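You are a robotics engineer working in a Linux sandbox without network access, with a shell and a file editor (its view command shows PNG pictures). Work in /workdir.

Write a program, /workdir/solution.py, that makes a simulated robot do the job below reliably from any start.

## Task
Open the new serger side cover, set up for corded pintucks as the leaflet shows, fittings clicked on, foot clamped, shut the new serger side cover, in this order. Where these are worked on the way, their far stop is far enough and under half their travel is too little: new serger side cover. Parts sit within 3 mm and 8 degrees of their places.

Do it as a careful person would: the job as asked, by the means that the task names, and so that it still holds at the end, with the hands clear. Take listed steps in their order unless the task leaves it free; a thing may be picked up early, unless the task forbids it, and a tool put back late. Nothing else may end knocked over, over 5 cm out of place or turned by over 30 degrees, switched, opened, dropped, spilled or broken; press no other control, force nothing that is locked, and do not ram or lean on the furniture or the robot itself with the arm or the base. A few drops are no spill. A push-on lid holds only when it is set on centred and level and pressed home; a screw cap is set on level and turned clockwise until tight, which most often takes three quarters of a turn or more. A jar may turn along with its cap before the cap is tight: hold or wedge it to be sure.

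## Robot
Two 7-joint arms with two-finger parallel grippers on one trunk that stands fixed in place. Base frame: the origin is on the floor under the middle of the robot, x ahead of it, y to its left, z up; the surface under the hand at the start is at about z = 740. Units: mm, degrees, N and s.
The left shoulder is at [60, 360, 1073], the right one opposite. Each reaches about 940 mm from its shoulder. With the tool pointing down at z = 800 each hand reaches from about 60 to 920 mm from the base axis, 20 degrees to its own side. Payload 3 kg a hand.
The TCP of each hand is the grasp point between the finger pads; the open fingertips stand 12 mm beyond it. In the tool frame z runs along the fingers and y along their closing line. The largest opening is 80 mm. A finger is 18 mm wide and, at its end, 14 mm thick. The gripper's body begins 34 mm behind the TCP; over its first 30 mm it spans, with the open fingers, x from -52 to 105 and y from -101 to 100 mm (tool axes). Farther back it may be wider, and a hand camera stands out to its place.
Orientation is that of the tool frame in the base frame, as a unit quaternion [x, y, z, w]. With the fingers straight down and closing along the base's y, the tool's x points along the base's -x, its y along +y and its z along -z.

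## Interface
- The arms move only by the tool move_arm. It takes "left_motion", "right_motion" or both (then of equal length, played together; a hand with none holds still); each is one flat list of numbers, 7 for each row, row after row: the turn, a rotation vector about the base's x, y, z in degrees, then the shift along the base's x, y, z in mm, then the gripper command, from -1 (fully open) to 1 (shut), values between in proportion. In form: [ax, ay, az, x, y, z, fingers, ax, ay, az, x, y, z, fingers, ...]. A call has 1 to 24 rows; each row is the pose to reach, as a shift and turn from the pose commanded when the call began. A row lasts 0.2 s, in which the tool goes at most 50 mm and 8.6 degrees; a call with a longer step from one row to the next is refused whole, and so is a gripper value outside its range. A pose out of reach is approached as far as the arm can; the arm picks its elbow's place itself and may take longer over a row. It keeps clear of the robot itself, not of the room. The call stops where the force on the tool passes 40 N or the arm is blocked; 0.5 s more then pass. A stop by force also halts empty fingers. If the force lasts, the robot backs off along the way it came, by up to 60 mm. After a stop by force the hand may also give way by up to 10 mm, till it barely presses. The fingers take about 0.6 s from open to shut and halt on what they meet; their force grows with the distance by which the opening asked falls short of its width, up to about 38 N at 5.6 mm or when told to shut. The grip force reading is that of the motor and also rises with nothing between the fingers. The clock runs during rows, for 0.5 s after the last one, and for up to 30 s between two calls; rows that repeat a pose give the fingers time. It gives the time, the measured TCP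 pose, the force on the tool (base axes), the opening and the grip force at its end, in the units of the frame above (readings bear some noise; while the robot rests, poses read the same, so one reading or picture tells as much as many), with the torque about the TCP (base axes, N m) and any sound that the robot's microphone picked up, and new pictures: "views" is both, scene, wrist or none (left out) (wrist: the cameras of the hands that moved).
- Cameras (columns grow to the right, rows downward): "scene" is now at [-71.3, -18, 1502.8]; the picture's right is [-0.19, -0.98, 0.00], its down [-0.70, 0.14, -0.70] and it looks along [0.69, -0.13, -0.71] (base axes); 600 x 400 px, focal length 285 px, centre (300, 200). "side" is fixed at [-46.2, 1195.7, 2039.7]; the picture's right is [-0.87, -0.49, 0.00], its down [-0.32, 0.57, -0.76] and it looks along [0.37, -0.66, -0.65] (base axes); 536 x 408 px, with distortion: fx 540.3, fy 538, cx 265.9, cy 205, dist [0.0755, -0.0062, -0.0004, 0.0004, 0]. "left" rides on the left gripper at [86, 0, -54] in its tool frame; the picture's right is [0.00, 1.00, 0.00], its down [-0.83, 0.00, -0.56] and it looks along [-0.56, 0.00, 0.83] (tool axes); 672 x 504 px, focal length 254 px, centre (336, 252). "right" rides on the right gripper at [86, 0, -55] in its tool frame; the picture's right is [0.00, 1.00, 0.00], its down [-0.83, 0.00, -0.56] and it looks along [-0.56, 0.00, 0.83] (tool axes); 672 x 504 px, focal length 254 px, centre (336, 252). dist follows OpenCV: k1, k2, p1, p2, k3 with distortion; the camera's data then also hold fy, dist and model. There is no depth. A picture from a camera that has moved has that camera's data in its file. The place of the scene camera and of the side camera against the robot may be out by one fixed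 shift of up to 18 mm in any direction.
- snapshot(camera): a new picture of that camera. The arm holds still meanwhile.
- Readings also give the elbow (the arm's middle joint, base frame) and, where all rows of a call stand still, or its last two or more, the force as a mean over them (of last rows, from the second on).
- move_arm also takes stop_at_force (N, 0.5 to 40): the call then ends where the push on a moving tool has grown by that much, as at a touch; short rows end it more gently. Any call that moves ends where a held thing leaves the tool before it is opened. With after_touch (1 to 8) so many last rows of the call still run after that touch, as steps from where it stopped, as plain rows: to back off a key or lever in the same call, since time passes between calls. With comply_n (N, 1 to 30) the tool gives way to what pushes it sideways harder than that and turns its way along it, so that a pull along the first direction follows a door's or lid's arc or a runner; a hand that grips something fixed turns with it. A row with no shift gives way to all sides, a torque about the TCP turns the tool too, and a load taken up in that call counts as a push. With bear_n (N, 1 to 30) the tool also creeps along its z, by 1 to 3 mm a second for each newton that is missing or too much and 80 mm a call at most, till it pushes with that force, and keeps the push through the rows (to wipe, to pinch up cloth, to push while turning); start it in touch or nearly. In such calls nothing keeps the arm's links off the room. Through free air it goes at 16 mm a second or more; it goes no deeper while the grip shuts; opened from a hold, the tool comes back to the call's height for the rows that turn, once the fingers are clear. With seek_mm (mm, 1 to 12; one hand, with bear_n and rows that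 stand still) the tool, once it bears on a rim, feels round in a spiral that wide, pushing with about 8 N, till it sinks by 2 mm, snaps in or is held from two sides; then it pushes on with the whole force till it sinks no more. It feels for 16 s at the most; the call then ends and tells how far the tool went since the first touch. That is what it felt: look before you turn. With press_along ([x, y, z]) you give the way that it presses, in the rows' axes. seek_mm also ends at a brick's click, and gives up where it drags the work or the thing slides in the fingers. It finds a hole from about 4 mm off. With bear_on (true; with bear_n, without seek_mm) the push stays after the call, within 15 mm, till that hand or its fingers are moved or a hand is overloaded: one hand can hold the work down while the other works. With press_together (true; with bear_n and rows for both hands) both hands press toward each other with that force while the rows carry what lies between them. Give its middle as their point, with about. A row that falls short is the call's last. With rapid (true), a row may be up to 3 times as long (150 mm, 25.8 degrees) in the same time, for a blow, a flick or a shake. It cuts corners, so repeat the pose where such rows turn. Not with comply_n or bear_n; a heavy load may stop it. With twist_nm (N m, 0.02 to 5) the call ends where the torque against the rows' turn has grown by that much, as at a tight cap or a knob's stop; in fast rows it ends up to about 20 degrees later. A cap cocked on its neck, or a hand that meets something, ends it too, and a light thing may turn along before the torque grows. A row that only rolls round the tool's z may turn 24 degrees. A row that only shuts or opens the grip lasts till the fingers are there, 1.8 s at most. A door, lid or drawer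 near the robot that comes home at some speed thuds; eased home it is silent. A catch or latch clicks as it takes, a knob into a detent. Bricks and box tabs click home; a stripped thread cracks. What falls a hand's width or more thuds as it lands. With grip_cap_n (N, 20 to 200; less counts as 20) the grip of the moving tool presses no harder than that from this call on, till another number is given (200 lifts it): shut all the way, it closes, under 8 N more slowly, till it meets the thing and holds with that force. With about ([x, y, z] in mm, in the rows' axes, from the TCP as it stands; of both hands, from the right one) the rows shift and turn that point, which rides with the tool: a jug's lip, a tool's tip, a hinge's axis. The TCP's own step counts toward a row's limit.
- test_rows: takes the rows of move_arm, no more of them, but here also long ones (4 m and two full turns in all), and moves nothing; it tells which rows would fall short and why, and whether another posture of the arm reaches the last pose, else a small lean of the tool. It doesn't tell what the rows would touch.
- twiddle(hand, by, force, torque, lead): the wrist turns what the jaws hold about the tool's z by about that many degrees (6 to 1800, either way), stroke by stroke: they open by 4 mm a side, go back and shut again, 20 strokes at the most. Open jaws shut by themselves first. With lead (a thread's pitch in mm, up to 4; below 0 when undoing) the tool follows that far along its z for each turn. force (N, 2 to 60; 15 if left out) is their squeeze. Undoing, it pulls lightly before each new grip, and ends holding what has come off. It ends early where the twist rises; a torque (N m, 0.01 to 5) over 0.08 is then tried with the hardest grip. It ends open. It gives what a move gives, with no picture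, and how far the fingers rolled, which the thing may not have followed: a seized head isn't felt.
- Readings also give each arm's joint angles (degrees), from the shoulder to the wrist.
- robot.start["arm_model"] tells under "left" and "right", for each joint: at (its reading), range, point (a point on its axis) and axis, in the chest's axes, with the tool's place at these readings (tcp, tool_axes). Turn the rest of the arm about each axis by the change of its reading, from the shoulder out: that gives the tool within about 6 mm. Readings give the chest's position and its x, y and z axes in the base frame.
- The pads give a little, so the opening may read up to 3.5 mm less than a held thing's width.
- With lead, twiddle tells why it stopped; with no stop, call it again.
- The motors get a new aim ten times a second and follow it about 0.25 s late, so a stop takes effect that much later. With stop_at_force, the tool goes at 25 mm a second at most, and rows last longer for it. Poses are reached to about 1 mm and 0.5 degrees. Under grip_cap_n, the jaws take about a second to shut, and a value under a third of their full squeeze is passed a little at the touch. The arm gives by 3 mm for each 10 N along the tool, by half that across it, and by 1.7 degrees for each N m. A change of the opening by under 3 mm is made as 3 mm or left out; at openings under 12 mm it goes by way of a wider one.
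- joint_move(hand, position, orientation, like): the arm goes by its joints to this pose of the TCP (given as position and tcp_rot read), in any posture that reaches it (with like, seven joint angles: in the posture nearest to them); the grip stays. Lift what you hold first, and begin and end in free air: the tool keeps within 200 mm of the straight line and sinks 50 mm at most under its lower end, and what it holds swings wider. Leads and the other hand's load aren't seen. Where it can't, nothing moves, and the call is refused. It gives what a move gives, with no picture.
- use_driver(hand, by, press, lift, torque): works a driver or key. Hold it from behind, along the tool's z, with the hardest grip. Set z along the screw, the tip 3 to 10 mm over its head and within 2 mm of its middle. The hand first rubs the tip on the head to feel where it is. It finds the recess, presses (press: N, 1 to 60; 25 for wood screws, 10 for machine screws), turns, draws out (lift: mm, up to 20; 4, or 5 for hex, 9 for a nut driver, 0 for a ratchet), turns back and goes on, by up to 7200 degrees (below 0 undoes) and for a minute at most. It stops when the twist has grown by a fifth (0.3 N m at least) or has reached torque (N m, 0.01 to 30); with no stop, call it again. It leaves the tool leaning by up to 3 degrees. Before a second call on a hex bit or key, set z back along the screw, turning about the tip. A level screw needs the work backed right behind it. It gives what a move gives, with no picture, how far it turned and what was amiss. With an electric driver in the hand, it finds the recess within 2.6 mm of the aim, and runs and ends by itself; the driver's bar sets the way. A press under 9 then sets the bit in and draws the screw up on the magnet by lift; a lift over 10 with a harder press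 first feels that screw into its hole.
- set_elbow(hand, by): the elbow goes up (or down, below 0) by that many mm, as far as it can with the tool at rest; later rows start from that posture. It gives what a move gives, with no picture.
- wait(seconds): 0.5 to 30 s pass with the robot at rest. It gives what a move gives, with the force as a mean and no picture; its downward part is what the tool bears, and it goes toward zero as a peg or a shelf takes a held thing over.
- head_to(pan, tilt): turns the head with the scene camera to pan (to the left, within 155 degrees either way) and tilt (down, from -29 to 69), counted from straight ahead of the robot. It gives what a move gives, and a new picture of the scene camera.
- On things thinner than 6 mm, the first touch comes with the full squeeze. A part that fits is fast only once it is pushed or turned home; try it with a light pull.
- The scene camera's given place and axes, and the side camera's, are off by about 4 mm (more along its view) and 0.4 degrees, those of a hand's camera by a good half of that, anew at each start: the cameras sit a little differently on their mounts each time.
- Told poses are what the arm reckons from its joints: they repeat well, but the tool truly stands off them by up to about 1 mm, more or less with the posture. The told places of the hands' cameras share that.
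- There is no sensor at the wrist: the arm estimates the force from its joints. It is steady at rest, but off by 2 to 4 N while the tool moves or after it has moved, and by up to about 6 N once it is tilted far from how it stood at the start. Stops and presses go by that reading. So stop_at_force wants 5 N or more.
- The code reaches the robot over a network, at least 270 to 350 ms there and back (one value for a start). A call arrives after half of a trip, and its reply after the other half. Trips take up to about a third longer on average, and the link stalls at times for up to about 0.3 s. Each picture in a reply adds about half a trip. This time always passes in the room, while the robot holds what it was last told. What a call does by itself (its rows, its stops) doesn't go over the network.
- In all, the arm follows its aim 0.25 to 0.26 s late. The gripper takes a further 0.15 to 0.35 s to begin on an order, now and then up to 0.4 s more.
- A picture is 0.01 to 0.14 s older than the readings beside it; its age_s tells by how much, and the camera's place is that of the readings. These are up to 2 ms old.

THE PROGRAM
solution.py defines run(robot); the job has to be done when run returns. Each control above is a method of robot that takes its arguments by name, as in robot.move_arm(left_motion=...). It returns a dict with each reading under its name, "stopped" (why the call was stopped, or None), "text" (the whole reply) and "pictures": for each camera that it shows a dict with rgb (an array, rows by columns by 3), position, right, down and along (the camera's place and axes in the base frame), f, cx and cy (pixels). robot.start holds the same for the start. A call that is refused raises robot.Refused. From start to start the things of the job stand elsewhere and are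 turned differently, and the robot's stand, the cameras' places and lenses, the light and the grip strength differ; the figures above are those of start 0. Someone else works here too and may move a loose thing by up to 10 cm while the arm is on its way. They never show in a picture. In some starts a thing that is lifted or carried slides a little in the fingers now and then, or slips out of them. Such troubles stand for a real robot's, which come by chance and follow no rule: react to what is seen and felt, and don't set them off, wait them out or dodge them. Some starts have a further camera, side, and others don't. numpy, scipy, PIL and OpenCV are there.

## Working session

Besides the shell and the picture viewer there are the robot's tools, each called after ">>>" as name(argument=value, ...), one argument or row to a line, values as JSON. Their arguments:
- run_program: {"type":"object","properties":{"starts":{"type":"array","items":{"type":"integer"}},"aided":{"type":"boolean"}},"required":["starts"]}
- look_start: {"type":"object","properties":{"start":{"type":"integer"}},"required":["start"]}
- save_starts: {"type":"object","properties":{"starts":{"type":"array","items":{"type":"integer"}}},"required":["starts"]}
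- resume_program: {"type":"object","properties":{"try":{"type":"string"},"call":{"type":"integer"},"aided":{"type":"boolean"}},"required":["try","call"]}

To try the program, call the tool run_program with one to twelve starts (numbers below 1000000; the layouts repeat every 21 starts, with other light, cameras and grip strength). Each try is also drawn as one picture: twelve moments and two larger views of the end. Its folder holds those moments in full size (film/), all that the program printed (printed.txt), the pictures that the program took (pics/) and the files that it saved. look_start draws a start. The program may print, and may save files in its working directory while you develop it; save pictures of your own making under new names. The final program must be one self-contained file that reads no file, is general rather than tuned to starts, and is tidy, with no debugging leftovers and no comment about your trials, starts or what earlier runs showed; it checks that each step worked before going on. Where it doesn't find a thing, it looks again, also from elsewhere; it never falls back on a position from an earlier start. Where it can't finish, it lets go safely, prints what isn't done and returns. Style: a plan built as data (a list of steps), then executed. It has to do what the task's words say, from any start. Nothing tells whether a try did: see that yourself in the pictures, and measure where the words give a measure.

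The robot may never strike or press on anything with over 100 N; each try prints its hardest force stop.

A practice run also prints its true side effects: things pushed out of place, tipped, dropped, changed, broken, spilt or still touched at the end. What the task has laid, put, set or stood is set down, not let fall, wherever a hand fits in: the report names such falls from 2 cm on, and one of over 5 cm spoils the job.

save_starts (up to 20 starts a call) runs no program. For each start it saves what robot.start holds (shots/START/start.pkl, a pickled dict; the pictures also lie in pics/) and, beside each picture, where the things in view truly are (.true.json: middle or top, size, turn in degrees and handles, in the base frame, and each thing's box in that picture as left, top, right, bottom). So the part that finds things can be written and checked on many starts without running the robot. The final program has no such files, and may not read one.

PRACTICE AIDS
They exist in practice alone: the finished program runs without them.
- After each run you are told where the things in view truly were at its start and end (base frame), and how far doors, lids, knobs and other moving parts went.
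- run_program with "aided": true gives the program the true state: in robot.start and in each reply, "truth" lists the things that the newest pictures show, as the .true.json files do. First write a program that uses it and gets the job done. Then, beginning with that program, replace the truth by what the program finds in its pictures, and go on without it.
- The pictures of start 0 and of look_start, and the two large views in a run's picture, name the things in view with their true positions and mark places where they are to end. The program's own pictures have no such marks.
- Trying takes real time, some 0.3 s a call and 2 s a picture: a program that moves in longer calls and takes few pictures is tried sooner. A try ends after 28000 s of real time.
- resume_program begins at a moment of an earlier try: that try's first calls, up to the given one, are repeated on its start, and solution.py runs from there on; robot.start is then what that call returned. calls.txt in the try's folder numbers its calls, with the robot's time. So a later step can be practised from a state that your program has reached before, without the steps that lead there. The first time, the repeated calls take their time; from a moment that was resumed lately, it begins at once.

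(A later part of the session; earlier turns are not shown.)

```bash
cd /workdir && ls && wc -l src/*.py && cat src/b_body.py
```

```text
__pycache__
ba.py
built.py
cal0_left.npy
cal0_right.npy
dev.py
devtail.py
e1.py
e2.py
e3.py
e4.py
e_tmp.py
ed.py
exp
geo.py
lay.py
lg.sh
mk.sh
mont.py
ortho.py
pics
rs.sh
runinfo.sh
runs
shots
solution.py
src
start0
t2.py
t_bar.py
t_bed.py
t_bed2.py
t_bench.py
t_cache.py
t_cal.py
t_cal2.py
t_choose.py
t_close.py
t_col.py
t_dbg.py
t_dbg2.py
t_drop.py
t_fin.py
t_find.py
t_fit.py
t_fixed.py
t_foot.py
t_hold.py
t_hops.py
t_ik.py
t_lay.py
t_lie.py
t_lint.py
t_low.py
t_mach.py
t_mouth.py
t_near.py
t_pad.py
t_pl.py
t_place.py
t_plb.py
t_plc.py
t_plv.py
t_run.py
t_self.py
t_shape.py
t_sim.py
t_slips.py
t_stage.py
t_stand.py
t_state.py
t_survey.py
t_tmp.py
t_var.py
v
xlib.py
   162 src/a_math.py
   146 src/b_body.py
   103 src/c_scene.py
   327 src/d_hand.py
   105 src/e_eye.py
   209 src/f_fit.py
    63 src/f_mount.py
   208 src/g_parts.py
   312 src/h_bench.py
   194 src/i_stance.py
   354 src/j_work.py
   317 src/k_job.py
  2500 total

# ---------------------------------------------------------------- the robot's body

def ball_box(low, high, radius, spacing):
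    """Balls (x, y, z, radius) that line a box from inside."""
    axes = [np.linspace(a + radius, b - radius, math.ceil((b - a - 2 * radius) / spacing) + 1)
            for a, b in zip(low, high)]
    grid = np.stack(np.meshgrid(*axes, indexing="ij"), -1).reshape(-1, 3)
    outer = ((grid == grid.min(0)) | (grid == grid.max(0))).any(1)
    return np.c_[grid[outer], np.full(outer.sum(), radius)]


def ball_line(a, b, radius, count):
    centres = np.linspace(a, b, count, axis=-2)
    return np.concatenate([centres, np.broadcast_to(radius, centres.shape[:-1])[..., None]], -1)


PALM = np.vstack([
    ball_box((-20, -102, -102), (20, 101, -34), 9, 13),
    ball_line((0, 0, -70), (0, 0, -100), (24, 30, 33), 3),
    ball_box((-53, -17, -82), (-28, 17, -43), 5, 9),
    ball_line((28, 0, -95), (84, 0, -70), 7, 7),
    ball_box((74, -14, -83), (111, 14, -47), 8, 11),
    ball_line((0, 0, -148), (0, 0, -240), 46, 5),
    [(34 * math.cos(a), 34 * math.sin(a), -118, 11) for a in np.arange(16) * math.pi / 8],
    ball_line((0, 45, -128), (0, 70, -128), 24, 2),
    ball_line((0, -45, -114), (0, -92, -114), 10, 4)])
FINGER = np.vstack([
    ball_box((-9, 0, -6), (9, 14, 12), 2.5, 6.5),
    ball_line((-5, 14, -10), (-5, 21, -28), 5.5, 3),
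    ball_line((5, 14, -10), (5, 21, -28), 5.5, 3)])
PAD_MIDDLE = (0, 0, 3)
HAND_CAMERA = Pose((86, 0, -54), np.array([[0, 1, 0], [-0.827, 0, -0.5622], [-0.5622, 0, 0.827]]).T)


def hand_balls(gap):
    finger = FINGER + (0, gap / 2, 0, 0)
    return np.vstack([PALM, finger, finger * (1, -1, 1, 1)])


def carried(balls, pose):
    return np.c_[pose.at(balls[:, :3]), balls[:, 3]]


def swept(balls, shifts):
    """Sets of balls at each of the shifts; the shifts are counted by the last axis but two."""
    return balls[..., None, :, :] + np.pad(shifts, [(0, 0)] * (np.ndim(shifts) - 1) + [(0, 1)])[..., None, :]


def shifts_along(way):
    """Shifts at short steps from none through those of the way."""
    return np.vstack([np.linspace(a, b, int(np.linalg.norm(b - a) / 15) + 2) for a, b in zip([0 * Z, *way], way)])


class Chain:
    """Kinematics of one arm. Postures are rows of seven joint angles, and come in stacks."""

    STRAIN = vec(0.3, 0.2, 1.5, 0.0, 0.2, 0.0, 0.05)
    FOLD = 171.0
    SEEDS = np.random.default_rng(0).uniform((-40, 0, -70, 80, -160, 0, -205), (100, 60, 70, 150, 160, 90, 115),
                                             (120, 7))

    def __init__(self, model, chest):
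        self.zero = np.array(model["at"], float)
        self.low, self.high = np.array(model["range"], float).T
        self.high[3] = min(self.high[3], self.FOLD)
        self.points = chest.at(model["point"])
        self.axes = unit(np.array(model["axis"], float) @ chest.R.T)
        self.crosses = np.cross(np.eye(3), self.axes[:, None])
        axes = Rotation.from_matrix(np.array(model["tool_axes"], float).T).as_matrix()
        self.tool = chest @ Pose(model["tcp"], axes)
        self.handed = -np.sign(model["point"][0][1])

    def forward(self, postures):
        """The tool's places and axes, and a point on each joint's axis with that axis."""
        angles = np.radians(postures - self.zero)[..., None, None]
        turns = np.eye(3) + np.sin(angles) * self.crosses + (1 - np.cos(angles)) * (self.crosses @ self.crosses)
        R, t = np.eye(3), np.zeros(3)
        points, axes = np.empty((2, *np.shape(postures), 3))
        for i in range(7):
            points[..., i, :], axes[..., i, :] = R @ self.points[i] + t, R @ self.axes[i]
            R = R @ turns[..., i, :, :]
            t = points[..., i, :] - R @ self.points[i]
        return R @ self.tool.p + t, R @ self.tool.R, points, axes

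    def poses(self, postures):
        return [Pose(p, R) for p, R in zip(*self.forward(postures)[:2])]

    def solve(self, pose, postures, rounds=8):
        """The postures nearest to the given ones that reach a pose, and which of them do."""
        low, high = np.minimum(self.low + 3, postures), np.maximum(self.high - 3, postures)
        for _ in range(rounds):
            p, R, points, axes = self.forward(postures)
            twist = Rotation.from_matrix(pose.R @ R.swapaxes(1, 2)).as_rotvec()
            error = np.c_[(pose.p - p) / 400, twist][..., None]
            there = np.abs(error).max((1, 2)) < 0.002
            if there.all():
                break
            slopes = np.concatenate([np.cross(axes, p[:, None] - points) / 400, axes], -1)
            for _ in range(2):
                damped = slopes.swapaxes(1, 2) @ slopes + 4e-4 * np.eye(6)
                step = np.degrees(slopes @ np.linalg.solve(damped, error))[..., 0]
                slopes[((postures <= low) & (step < 0)) | ((postures >= high) & (step > 0))] = 0
            postures = np.clip(postures + step / np.maximum(np.abs(step).max(1, keepdims=True) / 25, 1), low, high)
        return postures, there

    def follow(self, poses, postures):
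        """The rows of postures in which the arm goes through the poses, from those postures that it can."""
        rows = np.reshape(postures, (-1, 1, 7))
        for pose in poses:
            if len(rows):
                postures, there = self.solve(pose, rows[:, -1])
                smooth = np.abs(postures - rows[:, -1]).max(1) < 20
                rows = np.concatenate([rows, postures[:, None]], 1)[there & smooth]
        return rows[:, 1:]

    def reaching(self, pose):
        """Postures of all kinds that reach a pose."""
        postures, there = self.solve(pose, self.SEEDS, 22)
        return postures[there & (np.abs(postures[:, 2]) < 110)]

    def strain(self, postures):
        """How unnatural postures are; it rises steeply near the joints' limits."""
        shares = (2 * postures - self.low - self.high) / (self.high - self.low)
        return (self.STRAIN * shares ** 2 + 0.7 * shares ** 16).sum(-1)

    def fold_room(self, postures):
        """How far the wrist keeps from the shoulder, whose housing juts toward it when the upper arm is rolled."""
        return 5.5 * (self.FOLD - postures[..., 3] - 11 * np.sin(np.radians(postures[..., 2])) ** 2)

    def spare(self, pose):
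        """How much farther the arm could stretch."""
        to_shoulder = self.points[0] - pose.backed(207).p
        along = to_shoulder @ pose.R[:, 2]
        return 712 - math.hypot(along, math.sqrt(to_shoulder @ to_shoulder - along ** 2) - 88)

    def balls(self, postures):
        """Balls that hold the elbow, the forearm and the wrist. The forearm is cranked inward."""
        _, _, points, axes = self.forward(postures)
        elbow, wrist, inward = points[..., 3, :], points[..., 5, :], axes[..., 5, :] * self.handed
        back = axes[..., 4, :] * np.sign(np.sum(axes[..., 4, :] * (elbow - wrist), -1, keepdims=True))
        lines = [(wrist, wrist + 78 * inward, 54, 3),
                 (wrist + 80 * inward + 50 * back, wrist + 50 * inward + 190 * back, 48, 4),
                 (wrist + 230 * back, wrist + 330 * back, 62, 3),
                 (elbow - 50 * axes[..., 3, :], elbow + 50 * axes[..., 3, :], 66, 2)]
        return np.concatenate([ball_line(*line) for line in lines], -2)
```

```bash
cd /workdir && cat src/d_hand.py && cat src/i_stance.py
```

```text
# ---------------------------------------------------------------- moving

OPEN, FREE = 80.0, 16.0
NO_LOAD = np.empty((0, 4))
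HOMES = {"left": (400, 380, 1250), "right": (400, -450, 1250)}
HEAD = Block((-250, -130, 0), (20, 100, 1650))
Step = collections.namedtuple("Step", "pose posture room")


def wanted_room(at_end, shifts):
    """The clearance to keep on a way, at shifts from one of its ends."""
    return np.minimum(22.0, at_end - 2 + 0.12 * np.linalg.norm(shifts, axis=-1))


class Hand:
    """One arm with its gripper and its camera."""

    def __init__(self, rig, side):
        start = rig.robot.start
        self.rig, self.side = rig, side
        chest = Pose(start["chest position"], np.array(start["chest axes"], float).T)
        self.chain = Chain(start["arm_model"][side], chest)
        self.middle = 55.0 * self.chain.handed
        self.opening, self.load = OPEN, NO_LOAD
        self.correction = ORIGIN
        self.read(start)
        self.aim = self.pose
        self.home = Pose(HOMES[side], pointing(0, 0))
        self.rest = min(self.chain.reaching(self.home), key=self.chain.strain)

    def read(self, reply):
        def reading(name):
            return np.array(reply[f"{self.side}_{name}"], float)
        self.pose = Pose(reading("position"), Rotation.from_quat(reading("tcp_rot")).as_matrix())
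        self.joints, self.force = reading("joint angles"), reading("contact_force")
        self.gap = float(reading("finger_gap"))

    def is_loaded(self):
        return self.load is not NO_LOAD

    def balls(self):
        """The hand and what it holds, in the tool's frame."""
        return np.vstack([hand_balls(max(self.gap, self.opening)), self.load])

    def bulk(self):
        """The whole arm as something for the other one to keep away from."""
        hand = np.vstack([ball_line((0, -70, -55), (0, 70, -55), 62, 3), [(0, 0, -15, 55), (80, 0, -65, 48)],
                          ball_line((0, 0, -130), (0, 0, -230), 75, 3)])
        links = self.chain.balls(self.joints) + (0, 0, 0, 20)
        return Balls(np.vstack([carried(np.vstack([hand, self.load]), self.pose), links]))

    def hand_room(self, solids, poses):
        own = self.balls()
        return clearance([*solids, HEAD], [carried(own, pose) for pose in poses])

    def links_room(self, solids, postures):
        return np.minimum(clearance([*solids, HEAD], self.chain.balls(postures)) - 4, self.chain.fold_room(postures))

    def postures_for(self, solids, way, postures=None):
        """Postures in which the arm can begin a way, the best first: (merit, clearance on the way, posture)."""
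        rows = self.chain.follow(sweep(way), self.chain.reaching(way[0]) if postures is None else postures)
        if not len(rows):
            return []
        rooms = self.links_room(solids, rows).min(1)
        swings = np.abs(np.diff(rows, axis=1)).max((1, 2), initial=10)
        merits = np.minimum(rooms, 12) / 16 + np.minimum(rooms, 30) / 150 - self.chain.strain(rows).max(1) - swings / 30
        return [(merits[k], rooms[k], rows[k, 0]) for k in np.argsort(-merits) if rooms[k] > 1]

    def arm_room(self, solids, way):
        """The clearance of the arm along a way, in its best posture; that of an awkward one counts for less."""
        return next((min(room, max(12 + 6 * merit, 2)) for merit, room, _ in self.postures_for(solids, way)), -1.0)

    def eased(self, poses):
        """The same poses, with more in between wherever a joint has to swing far."""
        posture = self.joints[None]
        for a, b in zip([self.aim, *poses], poses):
            before, (posture, _) = posture, self.chain.solve(b, posture)
            yield from between(a, b, 50, 8.5, min(int(np.abs(posture - before).max() / 12) + 1, 8))

    def play(self, poses, **options):
        """Goes through the poses, a row each. False if the arm was stopped on the way."""
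        command = float(np.clip(1 - self.opening / 40, -1, 1))
        poses, views = list(self.eased(poses)), options.pop("views", None)
        for first in range(0, len(poses), 24):
            part = poses[first:first + 24]
            rows = [float(x) for pose in part
                    for x in (*rotation_vector(pose.R @ self.aim.R.T), *(pose.p - self.aim.p), command)]
            if views and first + 24 >= len(poses):
                options["views"] = views
            self.rig.call("move_arm", **{f"{self.side}_motion": rows}, **options)
            if self.rig.halt:
                return False
            self.aim = part[-1]
        return True

    def go(self, *way, step=25.0, pause=True, **options):
        """Goes straight from pose to pose, pausing for a row at each or only at the last."""
        legs = [between(a, b, step) + [b] * (pause or b is way[-1]) for a, b in zip((self.aim, *way), way)]
        return self.play(sum(legs, []), **options)

    def must_go(self, *way, **options):
        if not self.go(*way, **options):
            raise Trouble(f"the {self.side} hand was stopped: {self.rig.halt}")

    def go_exactly(self, goal, **options):
        """Goes to a pose in free air, and then takes out what it has missed by."""
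        self.must_go(goal, **options)
        self.aim = self.pose
        if np.linalg.norm(self.pose.p - goal.p) > 0.3:
            self.must_go(goal)
            self.aim = self.pose

    def touch(self, goal, step=4.0, force=6.0, near=5.0):
        """Goes toward the goal till it meets something, again and harder unless near. Returns how far short it is."""
        short = np.inf
        for more in (0, 3, 6, 6):
            stopped = not self.go(goal, step=step, stop_at_force=force + more)
            before, short = short, np.linalg.norm(goal.p - self.pose.p)
            if not stopped or short < near or before - short < 1:
                break
        return short

    def press(self, limit=36.0):
        """Pushes down a little at a time, till something snaps home. False if nothing does."""
        start, heard = self.aim, len(self.rig.sounds)
        for _ in range(10):
            if not self.go(self.aim.shifted(-2.5 * Z), step=1.3) or self.force[2] > limit or self.rig.heard(heard):
                break
        self.go(Pose(self.pose.p, start.R))
        return self.rig.heard(heard)

    def grip(self, opening):
        self.opening = opening
        self.play([self.aim] * 2)

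    def look(self):
        self.play([self.aim], views="wrist")
        return View(self, self.rig.reply["pictures"][self.side])

    def steps_along(self, solids, poses, posture, least):
        """Steps through a row of poses from a posture, as far as the arm gets with at least these clearances."""
        steps = []
        for pose, room, need in zip(poses, self.hand_room(solids, poses), np.broadcast_to(least, len(poses))):
            rows = self.chain.follow([pose], posture) if steps else posture[None, None]
            if room < need or not len(rows) or len(steps) > 2 and self.links_room(solids, rows[0, 0]) < 1:
                break
            posture = rows[0, 0]
            steps.append(Step(pose, posture, room))
        return steps

    def exits(self, solids, pose, posture, toward):
        """Rows of steps from a pose up into free air, straight or first aside; with a load, also far toward a point."""
        own = carried(self.balls(), pose)
        here = clearance(solids, own)

        def merit(aside):
            shifts = shifts_along([aside, aside + 180 * Z])
            lack = (wanted_room(here, shifts) - clearance(solids, swept(own, shifts))).max()
            return -max(lack, 0) - 0.02 * np.linalg.norm(aside)

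        def rows(asides):
            for aside in asides:
                turning = pose.shifted(aside)
                poses = sweep([pose, turning, turning.shifted(max(1330 - turning.p[2], 0) * Z)])
                least = np.minimum(wanted_room(here, np.array([other.p for other in poses]) - pose.p), 5)
                steps = self.steps_along(solids, poses, posture, least)
                if any(step.room > FREE for step in steps):
                    yield steps
        near = sorted([0 * Z, *rings((30, 10), (70, 20), (130, 30), count=8)], key=merit, reverse=True)[:8]
        far = sorted(rings((280, 30), count=36), key=lambda by: np.linalg.norm(pose.p + by - toward))
        far = sorted(far[:12 * self.is_loaded()], key=lambda by: self.hazard(pose.p + by) - merit(by))[:3]
        return [*itertools.islice(rows(near), 3), *itertools.islice(rows(far), 1)]

    def hazard(self, places):
        """What a length of way counts at places: with a load, more where it is high up or near the table's edge."""
        above, beyond = places[..., 2] - TABLE - 100, self.rig.table_edge + 80 - places[..., 0]
        return 1 + (np.maximum(above, 0) / 60 + np.maximum(beyond, 0) / 10) * self.is_loaded()

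    def toll(self, steps):
        """The length of a way; stretches close to things count for more."""
        places, rooms = np.array([step.pose.p for step in steps]), np.array([step.room for step in steps])
        weights = self.hazard(places) + np.maximum(1.5 - rooms / 25, 0)
        return np.linalg.norm(np.diff(places, axis=0), axis=1) @ weights[1:]

    def swing(self, solids, start, end):
        """The steps by which the joints go evenly from one posture to another, if that is well clear of everything."""
        postures = np.linspace(start, end, int(np.abs(end - start).max() / 2) + 2)
        links, poses = self.links_room(solids, postures), self.chain.poses(postures)
        if links.min() < min(FREE, links[0] - 1, links[-1] - 1) or self.hand_room(solids, poses[-1:0:-5]).min() < FREE:
            return []
        rooms = self.hand_room(solids, poses)
        return [Step(*step) for step in zip(poses, postures, rooms)] if rooms[1:].min() > FREE else []

    def stopovers(self, solids, leaving, coming, count=320):
        """Postures in free air, strewn at random between two sets of postures and the posture of rest."""
        a, b = CHANCE.choice(leaving, count), CHANCE.choice(coming, count)
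        a[::4], b[1::4] = self.rest, self.rest
        strewn = a + (b - a) * CHANCE.random((count, 1)) + CHANCE.normal(0, 25, (count, 7)) * CHANCE.random((count, 1))
        strewn = np.clip(strewn, self.chain.low + 8, self.chain.high - 8)
        poses = self.chain.poses(strewn)
        rooms = np.minimum(self.links_room(solids, strewn), self.hand_room(solids, poses))
        modest = [pose.p[0] > 300 and pose.p[2] < 1400 and pose.R[2, 2] < 0.2 for pose in poses]
        return strewn[(rooms > 1.5 * FREE) & modest]

    def across(self, solids, outs, backs):
        """The shortest route that leaves by one of the exits and comes in by another, or None.

        A swing from posture to posture is tested once it is part of the shortest route that is left;
        where one fails, the untested ones that are like it become less promising.
        """
        leaving, coming = ([steps[:k + 1] for steps in exits
                            for k in np.flatnonzero([step.room > FREE for step in steps])[::3]]
                           for exits in (outs, backs))
        gates = [[way[-1].posture for way in ways] for ways in (leaving, coming)]
        postures = np.vstack([*gates, self.rest, self.stopovers(solids, *gates)])
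        places, turned = self.chain.forward(postures)[0], postures * (2, 2, 2, 2, 0.6, 1, 0.6)
        efforts, source, swings = distance_matrix(turned, turned), len(postures), {}
        tolls = (0.4 + self.hazard((places[:, None] + places) / 2)) * distance_matrix(places, places)
        costs, untested = np.pad(60 + efforts + tolls, (0, 2)), np.ones_like(efforts)
        costs[source, :len(leaving)] = [1 + self.toll(way) for way in leaving]
        costs[len(leaving):len(leaving + coming), source + 1] = [1 + self.toll(way) for way in coming]
        while len(swings) < 600:
            _, before = dijkstra(costs, indices=source, return_predecessors=True)
            path = [before[source + 1]]
            while path[0] >= 0 and before[path[0]] != source:
                path.insert(0, before[path[0]])
            if path[0] < 0:
                break
            pairs = list(zip(path, path[1:]))
            if all(pair in swings for pair in pairs):
                middle = [step for pair in pairs for step in swings[pair][1:]]
                return leaving[path[0]] + middle[:-1] + coming[path[-1] - len(leaving)][::-1]
            for a, b in sorted(set(pairs) - set(swings)):
                swings[a, b], untested[a, b] = self.swing(solids, postures[a], postures[b]), 0
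                costs[a, b] = 60 + efforts[a, b] + self.toll(swings[a, b]) if swings[a, b] else 0
                if not swings[a, b]:
                    costs[:source, :source] += 40 * untested * np.outer(*np.exp(-efforts[[a, b]] / 80))
        return None

    def plan(self, solids, goal, then=()):
        """The steps of a route to the goal, in a posture in which the poses after it can be reached; or None."""
        ends = self.hand_room(solids, [self.aim, goal])
        choices = self.postures_for(solids, [goal, *then]) if ends[1] > 2 else []
        if not choices:
            return None
        poses = sweep([self.aim, goal])
        places = np.array([pose.p for pose in poses])
        wanted = np.minimum(wanted_room(ends[0], places - self.aim.p), wanted_room(ends[1], places - goal.p))
        straight = self.steps_along(solids, poses, self.joints, wanted - 1)
        onward = len(straight) == len(poses) and self.postures_for(solids, [goal, *then], straight[-1].posture)
        if onward and onward[0][0] > choices[0][0] - 0.15:
            return straight
        tried, outs = [], self.exits(solids, self.aim, self.joints, goal.p)
        choices.sort(key=lambda choice: np.linalg.norm(choice[2] - self.joints) / 1200 - choice[0])
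        for _, _, posture in choices:
            if outs and len(tried) < 3 and all(np.abs(posture - other).max() > 30 for other in tried):
                tried.append(posture)
                backs = self.exits(solids, goal, posture, self.aim.p)
                if route := backs and self.across(solids, outs, backs):
                    return route
        return straight if onward else None

    def hop(self, step):
        """Goes to a step by its joints. False if the robot knows no such way."""
        try:
            self.rig.call("joint_move", hand=self.side, position=step.pose.p.tolist(), like=step.posture.tolist(),
                          orientation=Rotation.from_matrix(step.pose.R).as_quat().tolist())
        except Refusal:
            return False
        if self.rig.halt:
            raise Trouble(f"the {self.side} hand was stopped: {self.rig.halt}")
        self.aim = step.pose
        return True

    def within_hop(self, steps):
        """How many of the steps a hop may span: the closer it passes things, the shorter, lest it stray."""
        postures, rooms = np.array([step.posture for step in steps]), [step.room for step in steps]
        short = np.abs(postures - postures[0]).max(1) < 2 * np.minimum.accumulate(rooms) - 20
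        return np.cumprod(short & (np.abs(postures - self.joints).max(1) < 60)).sum()

    def take_route(self, solids, route):
        """Goes by its joints where it is in free air, so that the elbow is under control; elsewhere by slow rows."""
        for free, stretch in itertools.groupby(route[1:], key=lambda step: step.room > FREE):
            steps = list(stretch)
            if not free:
                self.must_go(*(step.pose for step in steps), step=12, pause=False)
            while free and steps:
                near = range(self.within_hop(steps) - 1, -1, -2)
                clear = (k for k in near if self.swing(solids, self.joints, steps[k].posture))
                k = next((k for k in itertools.islice(clear, 0, 9, 3) if self.hop(steps[k])), None)
                if k is None:
                    k = min(3, len(steps) - 1)
                    self.must_go(*(step.pose for step in steps[:k + 1]), step=12, pause=False)
                steps = steps[k + 1:]
        self.aim = self.pose


class Rig:
    """The robot: it keeps both hands' readings, and what was last heard, up to date."""

    def __init__(self, robot):
        self.robot, self.reply, self.sounds, self.halt, self.table_edge = robot, robot.start, [], None, 0.0
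        self.left, self.right = Hand(self, "left"), Hand(self, "right")

    def call(self, control, **arguments):
        try:
            self.reply = getattr(self.robot, control)(**arguments)
        except self.robot.Refused as refusal:
            raise Refusal(f"{control} was refused: {refusal}") from None
        lines = self.reply["text"].splitlines()
        self.sounds += [line for line in lines if line.startswith("heard")]
        self.halt = self.reply["stopped"] or next((line for line in lines if "out of reach" in line), None)
        for hand in (self.left, self.right):
            if f"{hand.side}_position" in self.reply:
                hand.read(self.reply)
            if self.halt:
                hand.aim = hand.pose
        if self.halt and "left the tool" in self.halt:
            self.left.load = self.right.load = NO_LOAD
            raise Trouble("what was gripped has slipped out of the fingers")
        return self.reply

    def heard(self, since):
        """Whether something has clicked or snapped, and not popped off again, since that many sounds were heard."""
        return re.findall("click|snap|pop", " ".join(["pop", *self.sounds[since:]]))[-1] != "pop"


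# ---------------------------------------------------------------- choosing how to carry a part

ROOMY, GOOD, TIGHT = 12.0, 6.0, 1.0
BED_CORNER = (-102, -156, BED)
LEFT_SIDE, RIGHT_SIDE = [(-260, 120), (260, 420), (0, 220)], [(-320, -700), (260, -200), (-80, -470)]
Stance = collections.namedtuple("Stance", "score hand spot grasp place pose loaded empty")
Stance.__doc__ = "A hand at a spot: the part's place, the tool's pose, and its ways off with and without the part."
Leg = collections.namedtuple("Leg", "merit part take leave")
NO_LEG = Leg(-np.inf, None, None, None)


class Chooser:
    """Finds the roomiest way to carry a part, as the bench stands now. With a whim, it may choose another."""

    def __init__(self, bench, hands, whim=0.0):
        self.bench, self.hands, self.whim = bench, hands, whim
        self.solids, self.named = functools.cache(bench.solids), functools.cache(bench.named)
        for method in (self.grasps, self.stance, self.ways_off, self.table_places):
            setattr(self, method.__name__, functools.cache(method))

    def grasps(self, part, spot, rough):
        """The grasps that suit a part as it rests, with the fingers no lower than the floor."""
        pose, kind = spot.poses[0], part.kind
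        return [grasp.altered(dip * pose.R[2], self.whim * CHANCE.random())
                for grasp in (kind.pinches(pose.R) if rough else kind.grasps if pose.upright else kind.fall_grasps)
                if (dip := grasp.dip(pose, spot.floor(kind))) < 13]

    def ways_off(self, part, spot):
        """Rows of shifts that free a part, the plainest first: straight up, or first aside along the table."""
        if spot.ground != ("table",):
            return [[spot.rise * Z]]
        balls, solids = carried(part.kind.balls, spot.poses[0]), self.solids(part.name, *spot.ground)
        ways = []
        for aside in [0 * Z, *rings((20, 4), (45, 4), (80, 4), (130, 4), count=12)]:
            way = [aside, aside + spot.rise * Z][not aside.any():]
            room = clearance(solids, swept(balls, shifts_along(way)), ROOMY)
            if room.min() > min(room[0], GOOD) - 1:
                ways.append((min(room[-3:].min(), GOOD) - 0.03 * np.linalg.norm(aside), way))
        return [way for _, way in sorted(ways, key=lambda pair: -pair[0])]

    @staticmethod
    def ways_clear(part, tool, opening, up):
        """The ways, up or back, by which the open hand gets clear of a part, each with the room for its palm."""
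        for way in (55 * up, -55 * tool.R[:, 2]):
            bodies = swept(carried(hand_balls(opening), tool), shifts_along([way]))
            if clearance(part.kind.body, bodies).min() > 0.5:
                yield 2 * clearance(part.kind.body, bodies[:, :len(PALM)]).min(), way

    def stance(self, hand, part, spot, grasp):
        """The roomiest stance that an arm can take at a spot with a grasp, or None."""
        up, drop = spot.poses[0].R[2], grasp.dip(spot.poses[0] @ spot.offset, spot.floor(part.kind))
        tool = (spot.offset @ grasp).shifted(drop * up)
        places = sorted((place for place in spot.poses if hand.chain.spare(place @ tool) > 2),
                        key=lambda place: abs(wrapped(heading(place.R @ tool.R[:, 1]) - 90 - hand.middle)))
        if not places or drop > 10:
            return None
        solids, ground = self.solids(part.name, *spot.ground), self.named(*spot.ground)
        own, poses = hand_balls(grasp.opening), [place @ tool for place in places]
        bodies = np.array([carried(own, pose) for pose in poses])
        bounds = np.min([clearance(solids, bodies, ROOMY), 2 * clearance(ground, bodies[:, :len(PALM)], ROOMY),
                         [hand.chain.spare(pose) for pose in poses]], axis=0) - drop / 3
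        best, least = None, TIGHT
        outs = list(self.ways_clear(part, tool, grasp.opening, up)) if bounds.max() > least else []
        for k in np.argsort(-bounds.round(), kind="stable") if outs else ():
            if bounds[k] < least + 0.5:
                break

            def roomiest(ways):
                found = (0.0, None)
                for limit, way in ways:
                    room = min(clearance(solids, swept(bodies[k], shifts_along(way)), ROOMY).min(), limit, bounds[k],
                               hand.chain.spare(poses[k].shifted(way[-1])))
                    found = (room, way) if room > found[0] else found
                    if room > bounds[k] - 2:
                        break
                return found
            score, empty = roomiest((limit, [places[k].R @ way]) for limit, way in outs)
            if score > least:
                ahead = poses[k].R[:, 2] * (1, 1, 0)
                score, loaded = roomiest((score, way) for n, way in enumerate(self.ways_off(part, spot))
                                         if n < 4 or unit(way[0]) @ ahead < -0.9 * np.linalg.norm(ahead))
            if score > least:
                way = [poses[k].shifted(by) for by in (*empty, 0 * Z, *loaded)]
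                score = min(score, hand.arm_room(solids + ground, way))
            if score > least:
                best, least = Stance(score, hand, spot, grasp, places[k], poses[k], loaded, empty[0]), score
        return best

    def leg(self, part, source, spots_for, least=-np.inf, rough=False):
        """The best single carry from the source to one of the spots that a function gives for each grasp."""
        enough = ROOMY - 1 if part.kind.is_round and source.poses[0].upright else GOOD
        best, options = NO_LEG._replace(merit=least), []
        for hand in self.hands:
            across = abs(source.poses[0].p[1] - hand.home.p[1])
            options += [(grasp.cost + spot.cost + max(0.0, across - 500) / 100, across, hand, grasp, spot)
                        for grasp in self.grasps(part, source, rough) for spot in spots_for(grasp)]
        for cost, _, hand, grasp, spot in sorted(options, key=lambda option: option[:2]):
            if best.merit >= enough - cost:
                break
            take = self.stance(hand, part, source, grasp)
            leave = take and take.score - cost > best.merit and self.stance(hand, part, spot, grasp)
            if leave and leave.score - cost > best.merit:
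                best = Leg(min(take.score, leave.score) - cost, part, take, leave)
        return best if best.part else NO_LEG

    def table_places(self, part):
        """A free place on the table beside the serger, away from a part: on its side, or on both if it is on top."""
        away, (_, v, z) = [Post(part.middle() - 100 * Z, 200, 60)], self.bench.serger.local(part.middle())
        sides = [LEFT_SIDE, RIGHT_SIDE][::1 if v > -100 else -1][:1 + (z > BED)]
        return [self.bench.free_places(*side, away)[0] for side in sides]

    def stops(self, part, R, step=15):
        """Spots where a part can be put down on its way, turned so: on the bed's corner and on the table."""
        kind, stops = part.kind, []
        for point, ground in [(self.bench.serger.at(BED_CORNER), "bed")] * (kind is not BAR) + [
                (place, "table") for place in self.table_places(part)]:
            poses = all_round(kind.resting(R, point), point, step)
            rooms = clearance(self.solids(part.name, ground), [carried(kind.balls, pose) for pose in poses])
            if rooms.max() > GOOD and np.linalg.norm(part.middle() - point) > 60:
                stops.append(Spot([pose for pose, room in zip(poses, rooms) if room > GOOD], (ground,), 25))
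        return stops

    def way_stops(self, part):
        """Stops that leave a part standing or lying as it is; one for each yaw, where that matters."""
        for R in [np.eye(3)] if part.pose.upright and part.kind is not BAR else part.kind.falls:
            if part.kind.any_yaw(R):
                yield from self.stops(part, R)
            else:
                for stop in self.stops(part, R, 45):
                    yield from (Spot([pose], stop.ground, stop.rise) for pose in stop.poses)

    def direct(self, part, source, targets, least):
        """The best single carry to a target or, for a fallen part, to where it stands again."""
        if source.poses[0].upright or part.kind is BAR:
            return self.leg(part, source, lambda grasp: targets, least)
        stops = self.stops(part, np.eye(3))

        def leaning(grasp):
            axis = unit(np.cross(Z, grasp.R[:, 2]) + 1e-6 * grasp.R[:, 1])
            tilt, most = math.degrees(math.acos(-grasp.R[2, 2])), np.hypot(*axis[:2] * part.kind.steady) + 0.1
            for lean in {0, *(vec(0.4, 0.7, 1) * most // 10 * 10)}:
                if tilt - lean < 105:
                    cost = 4 * lean / most + max(0, tilt - lean - 65) / 12
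                    yield from (stop.leaning(part.kind.resting(turn(axis, lean), 0 * Z), cost) for stop in stops)
        return self.leg(part, source, leaning, least)

    def first_leg(self, parts, targets):
        """The first leg of the best way to bring one of the parts on, directly or by way of a stop."""
        sources, best = {part: self.bench.spot_of(part) for part in parts}, NO_LEG
        for part, source in sources.items():
            best = max(best, self.direct(part, source, targets, best.merit), key=lambda leg: leg.merit)
        for part, source in sources.items():
            for stop in self.way_stops(part) if source.rise else ():
                if best.merit >= GOOD - 2 - 3 * (not part.pose.upright):
                    return best
                leg = self.leg(part, source, lambda grasp: [stop], best.merit + 2)
                if leg.part and (onward := self.direct(part, stop, targets, best.merit + 2)).part:
                    best = leg._replace(merit=min(leg.merit, onward.merit) - 1.5)
        return best

    def next_leg(self, parts, targets):
        """The next carry on the way of one of the parts to a target; it may only make room, or pull it clear."""
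        parts = [part for part in parts if part.located().pose.upright] or parts[:1]
        leg = self.first_leg(parts, targets)
        room, part = leg.take.score if leg.part else 0.0, leg.part or parts[0]
        near = {other: np.linalg.norm(other.middle() - part.middle()) for other in self.bench.parts.values()
                if other.loose and other.kind.is_round and other.pose and other not in parts}
        neighbours = [other for other in sorted(near, key=near.get)[:4] if near[other] < 250]
        for group in [[other] for other in neighbours] + [neighbours] if room < GOOD / 2 and neighbours else ():
            freed = Chooser(self.bench.lacking(group), self.hands).first_leg(parts, targets)
            for other in group if freed.part and freed.take.score > room + 2 else ():
                aside = self.aside(other, part)
                if aside.merit > 0:
                    return aside
        if room < 2 * TIGHT:
            stops = self.stops(part, part.pose.R)[::-1]
            clear = self.leg(part, self.bench.spot_of(part), lambda grasp: stops, rough=True)
            leg = clear if clear.part and clear.take.score > room else leg
        if leg.part is None:
            raise Trouble(f"no hand can bring the {part.name} to its place")
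        return leg

    def aside(self, part, other):
        """The best carry of a part to a free place on the table, away from another one."""
        places = self.bench.free_places(*RIGHT_SIDE, [Post(other.pose.p, 100, 130)])[:4]
        spots = [Spot(all_round(part.kind.resting(part.pose.R, place), place, 15), ("table",), 160) for place in places]
        return self.leg(part, self.bench.spot_of(part), lambda grasp: spots)

    def ways_down(self, hand, part, grasp):
        """The stances in which a hand can put down what it holds: standing, or else lying."""
        for R in [np.eye(3)] * (part.kind is not BAR) + part.kind.falls:
            yield from filter(None, (self.stance(hand, part, stop, grasp) for stop in self.stops(part, R)[::-1]))
```

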